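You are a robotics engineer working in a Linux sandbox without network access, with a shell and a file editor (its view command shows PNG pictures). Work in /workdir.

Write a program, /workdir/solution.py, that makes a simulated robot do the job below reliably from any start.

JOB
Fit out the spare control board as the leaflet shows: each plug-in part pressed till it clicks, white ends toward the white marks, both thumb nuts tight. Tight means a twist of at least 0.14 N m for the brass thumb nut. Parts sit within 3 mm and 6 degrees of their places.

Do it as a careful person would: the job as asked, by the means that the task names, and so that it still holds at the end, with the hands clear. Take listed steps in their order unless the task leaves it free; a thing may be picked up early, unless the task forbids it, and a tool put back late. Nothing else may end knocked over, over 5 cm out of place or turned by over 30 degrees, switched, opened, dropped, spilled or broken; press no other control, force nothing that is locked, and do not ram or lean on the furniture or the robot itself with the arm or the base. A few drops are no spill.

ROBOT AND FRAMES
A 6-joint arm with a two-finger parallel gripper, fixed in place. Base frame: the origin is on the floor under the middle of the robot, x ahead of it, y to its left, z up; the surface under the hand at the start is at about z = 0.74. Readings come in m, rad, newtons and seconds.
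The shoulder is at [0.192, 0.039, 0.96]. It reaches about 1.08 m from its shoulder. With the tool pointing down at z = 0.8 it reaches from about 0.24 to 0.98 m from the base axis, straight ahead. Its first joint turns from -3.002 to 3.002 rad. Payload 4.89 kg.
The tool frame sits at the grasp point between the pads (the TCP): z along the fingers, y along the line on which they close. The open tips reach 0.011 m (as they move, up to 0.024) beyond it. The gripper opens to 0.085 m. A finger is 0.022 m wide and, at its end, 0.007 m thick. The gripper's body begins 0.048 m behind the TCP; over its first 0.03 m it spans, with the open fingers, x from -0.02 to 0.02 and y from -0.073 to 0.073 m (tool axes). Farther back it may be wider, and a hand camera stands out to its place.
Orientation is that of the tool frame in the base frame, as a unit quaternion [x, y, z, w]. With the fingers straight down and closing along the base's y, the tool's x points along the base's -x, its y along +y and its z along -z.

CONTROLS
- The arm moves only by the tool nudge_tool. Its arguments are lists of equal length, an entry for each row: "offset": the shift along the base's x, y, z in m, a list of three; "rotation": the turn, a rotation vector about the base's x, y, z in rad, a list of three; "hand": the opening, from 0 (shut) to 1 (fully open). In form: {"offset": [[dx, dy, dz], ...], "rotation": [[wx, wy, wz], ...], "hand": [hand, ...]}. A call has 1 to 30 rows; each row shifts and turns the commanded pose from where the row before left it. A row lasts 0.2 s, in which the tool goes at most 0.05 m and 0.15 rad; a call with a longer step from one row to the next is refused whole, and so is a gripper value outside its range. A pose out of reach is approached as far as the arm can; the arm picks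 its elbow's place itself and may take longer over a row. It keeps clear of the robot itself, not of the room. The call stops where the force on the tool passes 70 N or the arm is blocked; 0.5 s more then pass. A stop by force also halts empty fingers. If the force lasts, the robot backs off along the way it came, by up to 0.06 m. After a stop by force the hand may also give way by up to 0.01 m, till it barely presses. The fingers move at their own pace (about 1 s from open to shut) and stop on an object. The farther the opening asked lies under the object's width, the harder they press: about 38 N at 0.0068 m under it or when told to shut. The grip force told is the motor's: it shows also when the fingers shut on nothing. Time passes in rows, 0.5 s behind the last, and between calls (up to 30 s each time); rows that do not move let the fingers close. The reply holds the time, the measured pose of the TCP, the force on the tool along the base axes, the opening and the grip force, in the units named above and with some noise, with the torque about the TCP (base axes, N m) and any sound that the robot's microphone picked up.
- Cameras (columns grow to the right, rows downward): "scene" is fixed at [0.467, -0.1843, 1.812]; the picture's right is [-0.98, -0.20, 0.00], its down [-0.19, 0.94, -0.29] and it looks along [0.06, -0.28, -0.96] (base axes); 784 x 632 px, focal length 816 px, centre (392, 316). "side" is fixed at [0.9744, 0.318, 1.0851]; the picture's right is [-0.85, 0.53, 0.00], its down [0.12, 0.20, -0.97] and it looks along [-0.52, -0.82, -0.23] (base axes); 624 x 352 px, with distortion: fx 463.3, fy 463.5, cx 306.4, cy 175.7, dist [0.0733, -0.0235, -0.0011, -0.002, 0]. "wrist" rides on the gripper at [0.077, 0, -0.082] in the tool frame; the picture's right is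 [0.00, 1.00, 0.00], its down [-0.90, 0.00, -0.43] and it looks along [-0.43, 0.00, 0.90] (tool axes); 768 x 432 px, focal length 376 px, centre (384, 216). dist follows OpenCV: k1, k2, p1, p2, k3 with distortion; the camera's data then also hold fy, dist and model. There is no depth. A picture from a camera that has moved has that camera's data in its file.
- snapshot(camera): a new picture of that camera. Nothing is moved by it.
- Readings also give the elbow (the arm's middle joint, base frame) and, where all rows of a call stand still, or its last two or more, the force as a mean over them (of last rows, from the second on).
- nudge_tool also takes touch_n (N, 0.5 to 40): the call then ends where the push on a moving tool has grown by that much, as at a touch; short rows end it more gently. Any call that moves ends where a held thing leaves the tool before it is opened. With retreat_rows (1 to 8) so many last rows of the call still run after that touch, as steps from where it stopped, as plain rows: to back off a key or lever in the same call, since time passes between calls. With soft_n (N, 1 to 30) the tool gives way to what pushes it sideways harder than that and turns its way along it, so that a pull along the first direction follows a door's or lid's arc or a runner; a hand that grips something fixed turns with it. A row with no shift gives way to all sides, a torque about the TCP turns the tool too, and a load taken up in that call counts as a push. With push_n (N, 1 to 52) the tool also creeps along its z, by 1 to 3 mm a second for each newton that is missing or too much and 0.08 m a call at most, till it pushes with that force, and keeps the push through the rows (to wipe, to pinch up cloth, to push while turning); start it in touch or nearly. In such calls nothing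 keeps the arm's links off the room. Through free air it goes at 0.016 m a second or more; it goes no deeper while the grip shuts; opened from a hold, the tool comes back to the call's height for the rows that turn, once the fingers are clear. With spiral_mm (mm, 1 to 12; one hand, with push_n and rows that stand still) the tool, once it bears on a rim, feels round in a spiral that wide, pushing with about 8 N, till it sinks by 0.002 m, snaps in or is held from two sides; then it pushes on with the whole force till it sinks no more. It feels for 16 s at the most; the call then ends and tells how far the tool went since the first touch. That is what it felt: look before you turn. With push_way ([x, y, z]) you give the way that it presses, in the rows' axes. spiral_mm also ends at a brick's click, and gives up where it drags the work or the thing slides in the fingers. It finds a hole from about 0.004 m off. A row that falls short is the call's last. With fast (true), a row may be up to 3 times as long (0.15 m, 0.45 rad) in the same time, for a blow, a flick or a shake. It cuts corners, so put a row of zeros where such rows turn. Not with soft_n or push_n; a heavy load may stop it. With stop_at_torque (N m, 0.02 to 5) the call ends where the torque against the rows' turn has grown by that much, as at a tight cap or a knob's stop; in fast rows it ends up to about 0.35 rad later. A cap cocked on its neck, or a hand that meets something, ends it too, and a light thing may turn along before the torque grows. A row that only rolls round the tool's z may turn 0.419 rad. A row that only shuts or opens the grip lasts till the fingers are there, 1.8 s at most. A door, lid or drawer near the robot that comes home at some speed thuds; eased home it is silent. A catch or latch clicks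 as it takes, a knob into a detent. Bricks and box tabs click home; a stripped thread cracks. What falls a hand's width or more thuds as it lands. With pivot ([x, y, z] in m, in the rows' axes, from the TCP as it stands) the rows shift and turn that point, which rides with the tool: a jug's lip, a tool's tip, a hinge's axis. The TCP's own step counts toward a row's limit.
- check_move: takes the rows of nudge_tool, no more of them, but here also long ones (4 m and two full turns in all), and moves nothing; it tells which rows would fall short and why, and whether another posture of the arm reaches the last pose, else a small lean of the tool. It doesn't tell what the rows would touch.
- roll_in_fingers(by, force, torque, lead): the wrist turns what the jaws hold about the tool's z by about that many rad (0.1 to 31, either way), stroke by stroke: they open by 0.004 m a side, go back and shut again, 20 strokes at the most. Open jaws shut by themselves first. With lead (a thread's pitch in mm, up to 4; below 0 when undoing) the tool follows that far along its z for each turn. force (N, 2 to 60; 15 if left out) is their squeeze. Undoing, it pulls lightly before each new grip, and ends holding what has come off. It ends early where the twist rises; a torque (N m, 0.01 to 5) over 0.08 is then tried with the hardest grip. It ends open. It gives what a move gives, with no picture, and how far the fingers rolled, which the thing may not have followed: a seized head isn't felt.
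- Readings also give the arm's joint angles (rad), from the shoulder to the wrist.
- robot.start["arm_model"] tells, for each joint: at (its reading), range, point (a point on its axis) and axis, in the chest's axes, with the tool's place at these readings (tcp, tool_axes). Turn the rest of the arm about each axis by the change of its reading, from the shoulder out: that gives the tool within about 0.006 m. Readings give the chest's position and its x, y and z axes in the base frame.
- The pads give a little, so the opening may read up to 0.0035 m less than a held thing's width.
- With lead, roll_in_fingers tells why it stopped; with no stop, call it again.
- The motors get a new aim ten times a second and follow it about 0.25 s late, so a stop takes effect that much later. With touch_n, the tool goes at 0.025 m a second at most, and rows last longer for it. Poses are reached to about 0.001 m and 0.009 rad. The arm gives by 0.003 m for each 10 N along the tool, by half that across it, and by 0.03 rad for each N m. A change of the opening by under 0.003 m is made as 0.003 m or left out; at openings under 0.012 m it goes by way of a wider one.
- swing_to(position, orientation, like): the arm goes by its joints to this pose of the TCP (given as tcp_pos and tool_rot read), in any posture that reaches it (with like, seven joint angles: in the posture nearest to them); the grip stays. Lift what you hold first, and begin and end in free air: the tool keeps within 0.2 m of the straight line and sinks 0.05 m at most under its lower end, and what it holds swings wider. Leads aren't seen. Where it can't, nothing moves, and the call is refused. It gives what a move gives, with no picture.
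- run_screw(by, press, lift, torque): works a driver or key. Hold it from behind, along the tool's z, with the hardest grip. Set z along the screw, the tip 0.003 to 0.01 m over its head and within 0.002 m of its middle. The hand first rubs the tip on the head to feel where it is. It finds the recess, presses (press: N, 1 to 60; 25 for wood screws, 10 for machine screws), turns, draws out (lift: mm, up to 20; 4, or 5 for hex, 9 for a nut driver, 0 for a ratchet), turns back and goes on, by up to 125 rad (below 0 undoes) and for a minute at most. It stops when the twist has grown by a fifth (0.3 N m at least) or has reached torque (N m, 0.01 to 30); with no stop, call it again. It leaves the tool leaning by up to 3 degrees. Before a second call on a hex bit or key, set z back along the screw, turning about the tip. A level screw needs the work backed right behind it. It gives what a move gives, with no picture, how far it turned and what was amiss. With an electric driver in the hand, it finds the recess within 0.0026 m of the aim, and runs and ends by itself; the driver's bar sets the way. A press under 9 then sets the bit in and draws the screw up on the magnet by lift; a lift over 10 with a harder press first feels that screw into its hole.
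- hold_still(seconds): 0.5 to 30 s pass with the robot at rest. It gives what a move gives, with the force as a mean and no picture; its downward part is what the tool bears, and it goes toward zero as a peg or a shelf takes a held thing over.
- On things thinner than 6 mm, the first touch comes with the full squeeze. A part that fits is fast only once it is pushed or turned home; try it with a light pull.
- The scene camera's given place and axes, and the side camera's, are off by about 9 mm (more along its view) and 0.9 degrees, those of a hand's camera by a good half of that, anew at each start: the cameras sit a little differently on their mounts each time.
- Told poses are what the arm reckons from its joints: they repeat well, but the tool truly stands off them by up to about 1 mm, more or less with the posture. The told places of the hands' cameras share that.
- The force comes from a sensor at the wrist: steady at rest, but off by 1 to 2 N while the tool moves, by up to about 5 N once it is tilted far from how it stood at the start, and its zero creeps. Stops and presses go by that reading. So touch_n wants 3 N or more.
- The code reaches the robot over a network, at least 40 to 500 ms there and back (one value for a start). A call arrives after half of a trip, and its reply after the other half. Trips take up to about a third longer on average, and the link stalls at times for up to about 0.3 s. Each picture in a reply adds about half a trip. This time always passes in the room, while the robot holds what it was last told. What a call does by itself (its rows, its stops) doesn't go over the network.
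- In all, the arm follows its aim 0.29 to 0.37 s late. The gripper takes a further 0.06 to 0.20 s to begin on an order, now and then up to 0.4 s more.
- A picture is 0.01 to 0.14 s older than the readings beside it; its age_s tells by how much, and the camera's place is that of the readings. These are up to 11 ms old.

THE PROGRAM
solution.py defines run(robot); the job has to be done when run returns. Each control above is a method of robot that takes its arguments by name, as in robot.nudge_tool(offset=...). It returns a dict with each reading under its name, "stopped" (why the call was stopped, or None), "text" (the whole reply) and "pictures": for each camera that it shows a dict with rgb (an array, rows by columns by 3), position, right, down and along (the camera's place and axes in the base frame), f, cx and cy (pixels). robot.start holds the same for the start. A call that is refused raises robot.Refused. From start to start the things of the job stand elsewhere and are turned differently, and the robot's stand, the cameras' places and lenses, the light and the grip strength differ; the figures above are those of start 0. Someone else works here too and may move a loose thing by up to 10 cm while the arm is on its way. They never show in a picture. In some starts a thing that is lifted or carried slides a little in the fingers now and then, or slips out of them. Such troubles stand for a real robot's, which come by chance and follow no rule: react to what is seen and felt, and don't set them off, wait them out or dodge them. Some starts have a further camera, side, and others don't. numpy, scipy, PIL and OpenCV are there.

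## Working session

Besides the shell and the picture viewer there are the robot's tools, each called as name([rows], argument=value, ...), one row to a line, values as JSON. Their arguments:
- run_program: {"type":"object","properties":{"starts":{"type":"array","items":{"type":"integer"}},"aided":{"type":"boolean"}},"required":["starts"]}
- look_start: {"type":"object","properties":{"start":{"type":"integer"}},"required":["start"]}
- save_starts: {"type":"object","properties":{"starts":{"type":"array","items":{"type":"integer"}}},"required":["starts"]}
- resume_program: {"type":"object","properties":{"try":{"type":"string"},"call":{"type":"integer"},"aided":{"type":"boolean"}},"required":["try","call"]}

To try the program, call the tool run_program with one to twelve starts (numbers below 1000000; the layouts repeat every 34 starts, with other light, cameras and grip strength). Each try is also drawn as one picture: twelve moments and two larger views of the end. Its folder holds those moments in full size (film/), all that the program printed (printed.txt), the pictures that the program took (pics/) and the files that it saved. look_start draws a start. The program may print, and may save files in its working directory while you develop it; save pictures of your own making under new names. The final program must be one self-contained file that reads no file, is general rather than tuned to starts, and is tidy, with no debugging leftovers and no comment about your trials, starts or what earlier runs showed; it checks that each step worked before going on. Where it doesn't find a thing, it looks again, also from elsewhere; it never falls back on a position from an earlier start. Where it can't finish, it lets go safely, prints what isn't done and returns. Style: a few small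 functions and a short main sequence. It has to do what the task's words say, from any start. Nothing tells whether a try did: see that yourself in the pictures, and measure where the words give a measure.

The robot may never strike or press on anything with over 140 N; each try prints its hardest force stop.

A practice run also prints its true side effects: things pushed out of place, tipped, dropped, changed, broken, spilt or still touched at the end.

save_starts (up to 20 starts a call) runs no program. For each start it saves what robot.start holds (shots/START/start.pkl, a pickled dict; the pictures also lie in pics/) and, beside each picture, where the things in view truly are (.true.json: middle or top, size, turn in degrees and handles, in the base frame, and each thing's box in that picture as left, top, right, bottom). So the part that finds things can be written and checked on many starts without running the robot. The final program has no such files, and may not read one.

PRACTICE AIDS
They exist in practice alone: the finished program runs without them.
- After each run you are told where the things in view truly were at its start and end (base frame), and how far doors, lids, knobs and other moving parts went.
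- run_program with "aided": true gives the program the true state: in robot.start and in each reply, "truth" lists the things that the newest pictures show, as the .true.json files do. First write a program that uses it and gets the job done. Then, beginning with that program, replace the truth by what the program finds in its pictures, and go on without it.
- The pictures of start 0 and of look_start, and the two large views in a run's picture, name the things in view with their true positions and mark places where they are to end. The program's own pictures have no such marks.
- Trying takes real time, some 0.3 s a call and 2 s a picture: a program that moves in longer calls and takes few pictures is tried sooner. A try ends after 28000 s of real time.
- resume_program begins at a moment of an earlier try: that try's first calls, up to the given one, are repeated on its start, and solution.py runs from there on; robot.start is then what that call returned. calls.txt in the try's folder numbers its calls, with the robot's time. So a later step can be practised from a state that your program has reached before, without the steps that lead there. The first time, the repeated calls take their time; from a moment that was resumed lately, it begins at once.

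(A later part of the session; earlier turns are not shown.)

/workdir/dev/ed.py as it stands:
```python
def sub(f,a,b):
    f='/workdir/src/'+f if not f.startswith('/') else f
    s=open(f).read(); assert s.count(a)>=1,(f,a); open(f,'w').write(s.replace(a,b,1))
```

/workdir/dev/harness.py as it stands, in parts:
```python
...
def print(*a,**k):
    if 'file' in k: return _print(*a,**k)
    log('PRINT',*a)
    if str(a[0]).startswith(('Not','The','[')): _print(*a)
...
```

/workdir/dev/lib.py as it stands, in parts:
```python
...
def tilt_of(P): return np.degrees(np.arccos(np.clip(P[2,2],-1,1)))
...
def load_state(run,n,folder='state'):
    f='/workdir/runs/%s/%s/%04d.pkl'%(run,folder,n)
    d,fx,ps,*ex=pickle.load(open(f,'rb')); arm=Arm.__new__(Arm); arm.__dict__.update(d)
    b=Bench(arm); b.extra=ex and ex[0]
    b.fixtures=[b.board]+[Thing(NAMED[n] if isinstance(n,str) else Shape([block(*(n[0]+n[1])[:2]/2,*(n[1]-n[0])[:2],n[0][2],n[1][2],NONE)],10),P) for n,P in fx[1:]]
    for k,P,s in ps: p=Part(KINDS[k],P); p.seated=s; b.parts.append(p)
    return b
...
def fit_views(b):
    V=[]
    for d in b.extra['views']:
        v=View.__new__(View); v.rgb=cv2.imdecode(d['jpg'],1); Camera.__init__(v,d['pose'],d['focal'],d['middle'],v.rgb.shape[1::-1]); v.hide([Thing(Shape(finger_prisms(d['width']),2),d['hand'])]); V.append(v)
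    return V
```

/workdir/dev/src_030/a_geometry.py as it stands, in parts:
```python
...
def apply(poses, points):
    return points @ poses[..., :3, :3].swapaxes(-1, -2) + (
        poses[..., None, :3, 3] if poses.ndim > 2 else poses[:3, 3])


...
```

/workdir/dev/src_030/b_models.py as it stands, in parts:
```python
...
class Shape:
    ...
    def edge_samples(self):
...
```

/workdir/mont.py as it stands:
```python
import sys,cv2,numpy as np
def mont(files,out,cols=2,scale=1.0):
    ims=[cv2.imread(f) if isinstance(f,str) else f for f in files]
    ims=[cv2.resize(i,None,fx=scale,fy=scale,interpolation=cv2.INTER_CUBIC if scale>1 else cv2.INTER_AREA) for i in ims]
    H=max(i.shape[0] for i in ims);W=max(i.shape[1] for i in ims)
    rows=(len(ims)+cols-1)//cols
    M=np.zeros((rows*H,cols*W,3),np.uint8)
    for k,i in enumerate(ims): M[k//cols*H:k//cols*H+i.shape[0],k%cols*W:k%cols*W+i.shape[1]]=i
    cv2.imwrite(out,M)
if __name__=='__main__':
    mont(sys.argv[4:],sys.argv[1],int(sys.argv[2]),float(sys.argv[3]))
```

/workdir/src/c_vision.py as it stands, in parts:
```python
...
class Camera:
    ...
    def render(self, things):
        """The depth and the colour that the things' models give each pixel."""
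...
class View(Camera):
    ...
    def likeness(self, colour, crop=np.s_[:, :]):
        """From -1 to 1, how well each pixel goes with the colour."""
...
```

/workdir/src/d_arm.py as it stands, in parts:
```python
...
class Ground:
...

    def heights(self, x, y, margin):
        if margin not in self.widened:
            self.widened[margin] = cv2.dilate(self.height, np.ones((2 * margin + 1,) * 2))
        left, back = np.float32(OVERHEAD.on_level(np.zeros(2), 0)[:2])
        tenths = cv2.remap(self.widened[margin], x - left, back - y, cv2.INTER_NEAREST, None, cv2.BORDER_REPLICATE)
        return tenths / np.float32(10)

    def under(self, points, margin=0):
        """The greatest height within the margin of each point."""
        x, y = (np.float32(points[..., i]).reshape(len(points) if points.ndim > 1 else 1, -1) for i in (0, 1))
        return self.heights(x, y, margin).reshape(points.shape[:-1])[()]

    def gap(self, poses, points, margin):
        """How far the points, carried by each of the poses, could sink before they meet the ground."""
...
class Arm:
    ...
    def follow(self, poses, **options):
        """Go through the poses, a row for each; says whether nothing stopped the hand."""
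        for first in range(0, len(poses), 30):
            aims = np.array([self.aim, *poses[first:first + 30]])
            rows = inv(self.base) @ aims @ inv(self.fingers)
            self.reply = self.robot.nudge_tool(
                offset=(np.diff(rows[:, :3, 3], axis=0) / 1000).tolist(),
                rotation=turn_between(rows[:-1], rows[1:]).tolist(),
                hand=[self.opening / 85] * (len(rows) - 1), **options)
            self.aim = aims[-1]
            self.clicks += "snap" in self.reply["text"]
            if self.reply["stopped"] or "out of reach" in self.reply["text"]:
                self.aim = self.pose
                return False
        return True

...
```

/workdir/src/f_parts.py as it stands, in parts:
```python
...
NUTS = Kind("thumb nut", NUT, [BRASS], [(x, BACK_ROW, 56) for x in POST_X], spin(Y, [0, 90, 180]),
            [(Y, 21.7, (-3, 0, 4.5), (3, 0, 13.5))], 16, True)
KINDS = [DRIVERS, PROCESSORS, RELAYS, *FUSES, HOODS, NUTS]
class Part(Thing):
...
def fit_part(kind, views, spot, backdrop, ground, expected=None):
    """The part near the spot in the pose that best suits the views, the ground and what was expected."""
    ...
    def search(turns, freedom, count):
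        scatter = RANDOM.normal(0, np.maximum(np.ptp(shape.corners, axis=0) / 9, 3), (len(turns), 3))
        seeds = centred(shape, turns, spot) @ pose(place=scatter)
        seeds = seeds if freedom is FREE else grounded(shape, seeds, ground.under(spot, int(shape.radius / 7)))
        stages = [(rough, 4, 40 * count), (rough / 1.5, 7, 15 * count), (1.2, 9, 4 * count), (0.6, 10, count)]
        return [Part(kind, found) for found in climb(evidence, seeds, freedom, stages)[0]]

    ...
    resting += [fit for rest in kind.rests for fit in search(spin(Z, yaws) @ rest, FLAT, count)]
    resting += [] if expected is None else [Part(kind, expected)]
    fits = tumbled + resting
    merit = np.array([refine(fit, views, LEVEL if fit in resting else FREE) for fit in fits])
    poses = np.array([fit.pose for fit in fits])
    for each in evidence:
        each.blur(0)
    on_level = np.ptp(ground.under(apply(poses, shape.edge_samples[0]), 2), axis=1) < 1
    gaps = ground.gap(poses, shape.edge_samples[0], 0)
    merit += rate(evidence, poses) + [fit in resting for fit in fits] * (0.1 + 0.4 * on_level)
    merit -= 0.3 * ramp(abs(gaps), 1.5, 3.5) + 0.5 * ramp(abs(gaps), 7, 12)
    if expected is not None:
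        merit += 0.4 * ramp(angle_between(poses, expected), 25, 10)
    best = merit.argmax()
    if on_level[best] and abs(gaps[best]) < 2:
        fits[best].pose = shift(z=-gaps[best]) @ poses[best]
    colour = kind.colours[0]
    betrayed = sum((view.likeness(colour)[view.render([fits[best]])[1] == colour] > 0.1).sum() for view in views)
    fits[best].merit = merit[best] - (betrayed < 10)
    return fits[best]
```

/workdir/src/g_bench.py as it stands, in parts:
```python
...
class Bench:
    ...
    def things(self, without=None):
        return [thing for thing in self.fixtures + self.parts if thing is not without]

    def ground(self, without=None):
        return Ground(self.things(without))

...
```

View /workdir/tmp/a.png

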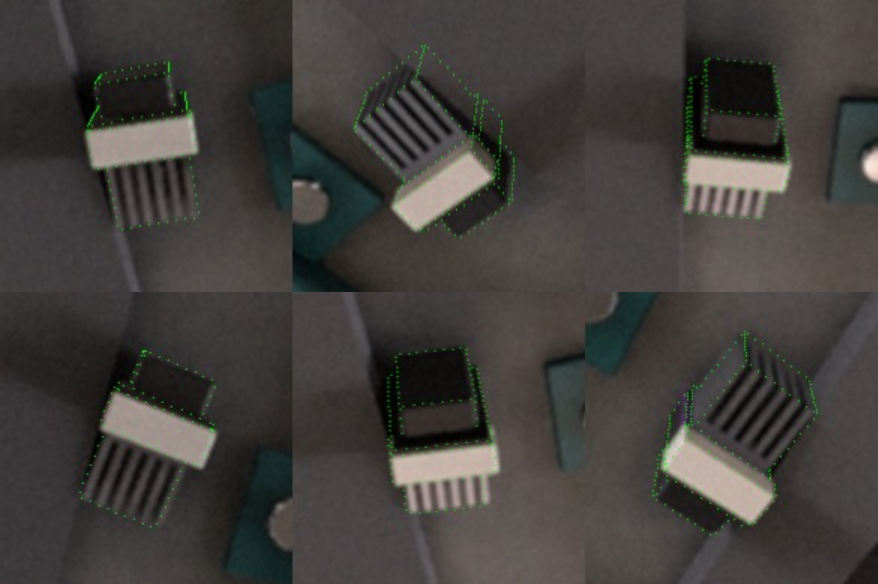

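```bash
cd /workdir; cat > /tmp/m.py <<'E'
exec(open('/workdir/dev/lib.py').read())
import re,os
R=[]
for f in glob.glob('/workdir/runs/02[79]*/log.txt')+glob.glob('/workdir/runs/03[56]*/log.txt'):
    run=f.split('/')[-2]
    for l in open(f):
        m=re.search(r'\[(\d+)\]\s+fit (step.*) at .* tilt (\d+) merit (\S+) .*TRUE (.{6}) d\[(.*)\] tilt (\d+)',l)
        if m and float(m[4])<2.45 and os.path.exists('/workdir/runs/%s/fits/%04d.pkl'%(run,int(m[1]))):
            true=max(abs(float(x)) for x in m[6].split())<4 and m[5]=='steppe'
            b=load_state(run,int(m[1]),'fits'); V=fit_views(b); p=Part(DRIVERS,b.extra['pose'])
            C=[v.render([p])[1] for v in V]
            n=[sum((v.likeness(c)[k==c]>t).sum() for v,k in zip(V,C)) for c,t in ((PURPLE,.1),(WHITE,.1),(WHITE,.7))]
            raw=float(m[4])+(n[0]<10 and not run.startswith('027'))
            if raw>1.0: R.append((true,round(raw,2),*map(int,n),run,m[1]))
for r in sorted(R): print(r)
E
python3 /tmp/m.py
```

```text
(False, 1.03, 0, 141, 136, '027_start22', '1008')
(False, 1.07, 0, 2176, 1110, '027_start22', '1404')
(False, 1.09, 0, 22, 0, '036_start121', '174')
(False, 1.1, 0, 0, 0, '036_start106', '157')
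(False, 1.1, 0, 1071, 705, '027_start22', '380')
(False, 1.12, 0, 0, 0, '027_start22', '1182')
(False, 1.13, 0, 0, 0, '027_start25', '337')
(False, 1.14, 0, 0, 0, '027_start22', '1288')
(False, 1.14, 0, 399, 296, '027_start22', '988')
(False, 1.15, 0, 0, 0, '027_start22', '358')
(False, 1.15, 0, 0, 0, '027_start22', '642')
(False, 1.16, 0, 0, 0, '027_start22', '1847')
(False, 1.2, 0, 0, 0, '027_start22', '841')
(False, 1.2, 0, 0, 0, '027_start22', '996')
(False, 1.21, 0, 0, 0, '027_start22', '1853')
(False, 1.21, 0, 2, 0, '027_start22', '387')
(False, 1.22, 0, 0, 0, '027_start22', '636')
(False, 1.22, 0, 0, 0, '027_start22', '738')
(False, 1.24, 0, 0, 0, '027_start22', '1642')
(False, 1.24, 0, 0, 0, '027_start22', '1839')
(False, 1.27, 0, 0, 0, '036_start106', '200')
(False, 1.28, 0, 0, 0, '027_start22', '1464')
(False, 1.28, 0, 0, 0, '027_start22', '1634')
(False, 1.29, 0, 0, 0, '027_start22', '1124')
(False, 1.31, 0, 0, 0, '027_start22', '1296')
(False, 1.33, 0, 0, 0, '027_start22', '1471')
(False, 1.34, 0, 0, 0, '027_start22', '1833')
(False, 1.34, 0, 8, 0, '027_start22', '940')
(False, 1.35, 0, 0, 0, '027_start22', '760')
(False, 1.36, 0, 2328, 2124, '027_start22', '592')
(False, 1.37, 0, 0, 0, '027_start22', '1175')
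(False, 1.37, 0, 0, 0, '027_start22', '914')
(False, 1.38, 0, 0, 0, '027_start22', '1105')
(False, 1.38, 0, 0, 0, '027_start22', '1795')
(False, 1.4, 0, 0, 0, '027_start22', '1274')
(False, 1.4, 0, 0, 0, '027_start22', '514')
(False, 1.41, 0, 0, 0, '027_start25', '345')
(False, 1.44, 0, 0, 0, '027_start22', '1478')
(False, 1.44, 0, 0, 0, '027_start25', '134')
(False, 1.44, 0, 0, 0, '027_start25', '395')
(False, 1.45, 0, 0, 0, '027_start22', '767')
(False, 1.45, 0, 0, 0, '036_start106', '163')
(False, 1.46, 0, 0, 0, '027_start22', '1239')
(False, 1.46, 0, 0, 0, '027_start22', '1396')
(False, 1.48, 0, 0, 0, '027_start22', '1422')
(False, 1.48, 0, 0, 0, '027_start22', '426')
(False, 1.48, 0, 0, 0, '027_start22', '851')
(False, 1.48, 0, 0, 0, '036_start106', '151')
(False, 1.5, 0, 0, 0, '027_start22', '827')
(False, 1.51, 0, 0, 0, '027_start22', '1614')
(False, 1.51, 0, 0, 0, '036_start106', '144')
(False, 1.52, 0, 0, 0, '027_start22', '265')
(False, 1.52, 0, 0, 0, '027_start22', '908')
(False, 1.53, 0, 0, 0, '027_start22', '352')
(False, 1.54, 0, 0, 0, '027_start22', '1628')
(False, 1.54, 0, 0, 0, '035_start127', '420')
(False, 1.56, 0, 0, 0, '027_start22', '364')
(False, 1.56, 0, 0, 0, '027_start22', '753')
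(False, 1.58, 0, 0, 0, '027_start22', '1067')
(False, 1.59, 0, 0, 0, '027_start22', '1233')
(False, 1.62, 0, 0, 0, '027_start22', '130')
(False, 1.62, 0, 0, 0, '027_start22', '1529')
(False, 1.63, 0, 0, 0, '027_start22', '1621')
(False, 1.65, 0, 0, 0, '027_start22', '707')
(False, 1.66, 0, 0, 0, '027_start22', '920')
(False, 1.66, 0, 5, 0, '027_start22', '1002')
(False, 1.67, 0, 0, 0, '027_start22', '1690')
(False, 1.67, 0, 0, 0, '027_start22', '253')
(False, 1.68, 0, 0, 0, '027_start22', '1535')
(False, 1.7, 0, 0, 0, '027_start22', '1095')
(False, 1.72, 0, 0, 0, '027_start22', '1678')
(False, 1.77, 0, 0, 0, '027_start22', '982')
(False, 1.78, 0, 0, 0, '027_start22', '817')
(False, 1.79, 0, 0, 0, '027_start22', '1352')
(False, 1.79, 0, 0, 0, '027_start22', '1664')
(False, 1.81, 0, 0, 0, '027_start25', '384')
(False, 2.02, 0, 0, 0, '027_start25', '376')
(False, 2.07, 0, 0, 0, '027_start22', '1371')
(False, 2.22, 0, 0, 0, '027_start22', '1700')
(False, 2.27, 0, 0, 0, '027_start22', '1382')
(True, np.float64(1.29), 31, 2536, 2493, '036_start106', '442')
(True, 2.13, 0, 2266, 2229, '036_start106', '137')
(True, np.float64(2.14), 618, 0, 0, '036_start103', '297')
(True, np.float64(2.2), 34, 2173, 2120, '036_start106', '846')
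(True, np.float64(2.29), 457, 1660, 1595, '035_start127', '414')
```

```bash
cd /workdir; cat > /tmp/e.py <<'E'
exec(open('/workdir/dev/ed.py').read())
sub('d_arm.py','''    def heights(self, x, y, margin):
        if margin not in self.widened:
            self.widened[margin] = cv2.dilate(self.height, np.ones((2 * margin + 1,) * 2))
''','''    def heights(self, x, y, margin):
        """The heights there with all things widened by the margin, or narrowed if it is negative."""
        if margin not in self.widened:
            widen = cv2.dilate if margin >= 0 else cv2.erode
            self.widened[margin] = widen(self.height, np.ones((2 * abs(margin) + 1,) * 2))
''')
sub('f_parts.py','''    gaps = ground.gap(poses, shape.edge_samples[0], 0)
''','''    gaps = np.clip(0, *(ground.gap(poses, shape.edge_samples[0], margin) for margin in (1, -2)))
''')
sub('f_parts.py','''    colour = kind.colours[0]
    betrayed = sum((view.likeness(colour)[view.render([fits[best]])[1] == colour] > 0.1).sum() for view in views)
    fits[best].merit = merit[best] - (betrayed < 10)
''','''    betrayed = sum((view.likeness(colour)[view.render([fits[best]])[1] == colour] > 0.1).sum()
                   for view in views for colour in (kind.colours[0], WHITE))
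    fits[best].merit = merit[best] - (betrayed < 10)
''')
E
python3 /tmp/e.py; cat > dev/refit.py <<'E'
exec(open('/workdir/dev/lib.py').read())
import re,os
n=0; D=[]
for f in sorted(glob.glob('/workdir/runs/029*/log.txt')+glob.glob('/workdir/runs/03[56]*/log.txt'))[int(sys.argv[1])::2]:
    run=f.split('/')[-2]
    for l in open(f):
        m=re.search(r'\[(\d+)\]\s+fit (.*) at .* tilt (\d+) merit (\S+) .*TRUE (.{6}) d\[(.*)\] tilt (\d+)',l)
        if not m or m[2]=='hood' or float(m[4])<0.2: continue
        b=load_state(run,int(m[1]),'fits'); e=b.extra; kind=KINDS[e['kind']]; g=b.ground()
        if e['expected'] is not None and kind is NUTS and e['pose'][2,3]>50: continue
        if np.ptp(g.under(apply(e['pose'],kind.shape.edge_samples[0]),3))<1 and float(m[4])>2.45: continue
        true=apply(e['pose'],kind.shape.centre)+np.array(m[6].split(),float); d0=norm(np.array(m[6].split(),float))
        p=fit_part(kind,fit_views(b),e['spot'],b.things(),g,e['expected']); d=norm(p.centre-true); n+=1
        if abs(d-d0)>1 or abs(tilt_of(p.pose)-int(m[3]))>5 or abs(p.merit-float(m[4]))>.45: print(run,m[1],m[2],'was d %.1f tilt %s merit %s; now d %.1f tilt %d merit %.2f; true tilt %s'%(d0,m[3],m[4],d,tilt_of(p.pose),p.merit,m[7]),flush=True)
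print(n)
E
(python3 dev/refit.py 0 > tmp/r0.txt &) ; python3 dev/refit.py 1 > tmp/r1.txt; sleep 25; cat tmp/r0.txt tmp/r1.txt
```

```text
036_start106 137 stepper driver was d 1.0 tilt 93 merit 1.13; now d 1.0 tilt 92 merit 2.13; true tilt 94
036_start106 151 stepper driver was d 94.8 tilt 179 merit 0.48; now d 106.0 tilt 179 merit 0.40; true tilt 0
036_start106 442 stepper driver was d 1.5 tilt 92 merit 1.29; now d 1.5 tilt 93 merit 2.25; true tilt 94
34
029_start25 68 processor was d 9.2 tilt 0 merit 0.75; now d 12.9 tilt 65 merit 0.56; true tilt 87
029_start29 114 yellow fuse was d 1.0 tilt 142 merit 1.61; now d 0.7 tilt 147 merit 1.41; true tilt 143
029_start32 91 thumb nut was d 1.1 tilt 15 merit 2.78; now d 1.2 tilt 9 merit 2.70; true tilt 12
035_start127 400 stepper driver was d 25.7 tilt 180 merit 0.80; now d 13.7 tilt 166 merit 0.97; true tilt 1
20
```

```bash
cd /workdir; p(){ grep -B$3 -A2 "^\[$2\] PRINT" runs/036_start$1/log.txt | sed 's/  */ /g; s/the tool went since the first touch/went/; s/nudge_tool //' | cut -c1-175; echo; }; p 107 172 9; p 107 308 9; p 121 396 9; p 132 430 9; p 131 810 8
```

```text
[158] PLAN stepper driver [ 50. -279. 13.] tilt 0 pick +0 w23+12 -> +0 +12 SEAT [-57. 42.] tip [0. 0. 7.9]
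[160] track 0.2 shift [ 0.1 -0.2 -0. ] TRUE steppe d[-1. 0.3 0.7] tilt 0
[164] close_in True miss [-0. 0.8 1.2] 0.1 deg
[165] grip w 22.8 F [ 0. -0.5 0.9]
[168] track 0.1 shift [-0.1 0. -0.1] TRUE steppe d[-1.5 -2.1 -7.1] tilt 3
[168] seat shift [ 0. -0.3 0. ]
[171] stopped in row 2: touch F [ 2.9 -0.6 0.4] w 15.3
[171] close_in False miss [0.1 0.5 3.3] 0.6 deg
[172] went: [0.005, -0.0003, -0.0013] F [-2.3 2.9 8. ] w 15.0
[172] PRINT stepper driver: it did not click
[176] stopped in row 3: touch F [-0.1 -0.6 0.8] w 15.0
[176] close_in False miss [-0.2 0.5 2.7] 0.2 deg

[294] fit stepper driver at [-159.3 -239.5 12.8] tilt 0 merit 3.75 off 9 TRUE steppe d[-0.8 0.4 0.3] tilt 0
[294] PLAN stepper driver [-159. -240. 13.] tilt 0 pick +0 w23+12 -> +0 +12 SEAT [19. 42.] tip [ 0. -0. 7.9]
[296] track 0.3 shift [-0.2 -0.2 -0.1] TRUE steppe d[-0.6 0.6 0.4] tilt 0
[300] close_in True miss [-0.4 -0.7 0.6] 0.2 deg
[301] grip w 22.8 F [-0.7 -0.6 0.6]
[304] track 0.5 shift [ 0.5 -0. 0.2] TRUE steppe d[-0.9 0.2 -0. ] tilt 1
[304] seat shift [ 0.1 -0.1 0. ]
[307] close_in True miss [-0.1 -0.1 0.3] 0.3 deg
[308] went: [-0.0034, 0.0033, -0.0039]|stopped in row 10: it sank and bears again, or is held from two sides F [ 0.1 -1.2 0.8] w 22.8
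[308] PRINT stepper driver: it did not click
[312] close_in True miss [-0.4 0.3 0.3] 0.5 deg
[313] stopped in row 8: touch F [-0.7 -0.7 1.1] w 22.8

[382] track 0.7 shift [-0.6 0.3 0.2] TRUE proces d[ 0.4 -1.1 0.6] tilt 0
[386] close_in True miss [ 0.1 0.1 -0. ] 0.3 deg
[387] grip w 48.8 F [ 0.5 -0.1 0.8]
[390] track 0.0 shift [-0. -0. -0.] TRUE proces d[-0.9 0.5 0.3] tilt 1
[390] seat shift [-0.2 0.2 0. ]
[393] close_in True miss [ 0.4 0.5 -0.5] 0.2 deg
[394] went: [-0.0008, -0.0005, -0.0009]|stopped in row 10: it sank and bears again, or is held from two sides F [0.1 0.5 0.5] w 48.8
[395] went: [-0.0006, -0.0008, -0.0005]|stopped in row 10: it sank and bears again, or is held from two sides F [0.3 0.8 0.7] w 48.8
[396] went: [-0.0002, -0.0009, -0.0028]|stopped in row 10: it sank and bears again, or is held from two sides F [ 1.4 -0.2 -1.7] w 48.8
[396] PRINT processor: it did not click
[400] close_in True miss [-0. 0.1 -0. ] 0.3 deg
[401] stopped in row 8: touch F [ 0. -0.3 0.8] w 48.8

[416] track 0.4 shift [-0. 0.4 -0. ] TRUE proces d[ 0. -1.5 0.6] tilt 0
[420] close_in True miss [ 0.6 -0. 0. ] 0.3 deg
[421] grip w 48.9 F [-0.5 0.4 0.3]
[424] track 0.1 shift [0.1 0. 0.1] TRUE proces d[-0.2 0.8 -0.2] tilt 0
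[424] seat shift [ 0.1 -0.2 0. ]
[427] close_in True miss [ 0.4 -0.3 -0.1] 0.3 deg
[428] went: [-0.001, -0.0008, -0.0014]|stopped in row 10: it sank and bears again, or is held from two sides F [-1. 0.9 -0.7] w 48.9
[429] went: [-0.0009, -0.0009, -0.0008]|stopped in row 10: it sank and bears again, or is held from two sides F [-0.9 0.1 0.6] w 48.9
[430] went: [0.0, -0.0005, -0.0024]|stopped in row 10: it sank and bears again, or is held from two sides F [ 0.4 0.9 -0.8] w 48.9
[430] PRINT processor: it did not click
[434] close_in True miss [ 0. 0. -0.1] 0.1 deg
[435] stopped in row 9: touch F [-0.3 0.8 1.1] w 48.9

[803] track 0.6 shift [ 0.6 -0. 0.3] TRUE brass d[1.6 0.5 0.5] tilt 0
[803] seat shift [ 0.1 -0.1 0. ]
[806] close_in True miss [-0. -0.4 -0. ] 0.5 deg
[807] stopped in row 8: touch F [1.6 1.9 0.8] w 21.7
[807] lay_on_posts at [-0.1 -0.4 6.5]
[808] roll_in_fingers fingers rolled: 16.581|strokes: 6 F [1.1 1.7 1. ] w 32.5
[809] roll_in_fingers fingers rolled: 15.708|strokes: 6 F [1.4 0.4 0.6] w 32.5
[810] roll_in_fingers fingers rolled: 6.685|strokes: 4|stopped: the grip shut on nothing F [ 1.3 0. -0.2] w 0.0
[810] PRINT thumb nut: it is not on the stud
[820] fit thumb nut at [94.7 42.3 62.7] tilt 0 merit 4.30 off 4 TRUE brass d[ 0.8 0.3 -0.4] tilt 0
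[820] PLAN thumb nut [95. 42. 63.] tilt 0 pick +0 w22+12 -> +0 +12 SEAT [95. 42.] tip [-0. 0. 3.]
```

```bash
cd /workdir && ls && wc -l src/*.py && cat solution.py && cat dev/resume.txt 2>/dev/null; ls tries 2>/dev/null | tail -5
```

```text
__pycache__
dev
mont.py
pics
runs
shots
solution.py
src
start0
tmp
   82 src/a_geometry.py
  189 src/b_models.py
  274 src/c_vision.py
  217 src/d_arm.py
  164 src/e_look.py
  115 src/f_parts.py
  142 src/g_bench.py
  194 src/h_plan.py
  255 src/i_work.py
 1632 total
import sys; sys.path.insert(0,'/workdir/dev')
import harness
def run(robot):
    if robot.start['t']>1:
        f,*k=open('/workdir/dev/resume.txt').read().split()
        def one(b):
            kind=harness.KINDS[int(k[0])]
            return [harness.bring(b,kind,kind.seats[sum(p.seated and p.kind is kind for p in b.parts)])]
        return harness.resume(f,one if k else None)(robot)
    harness.run(robot)
/workdir/runs/027_start13/state/0476.pkl 4
```

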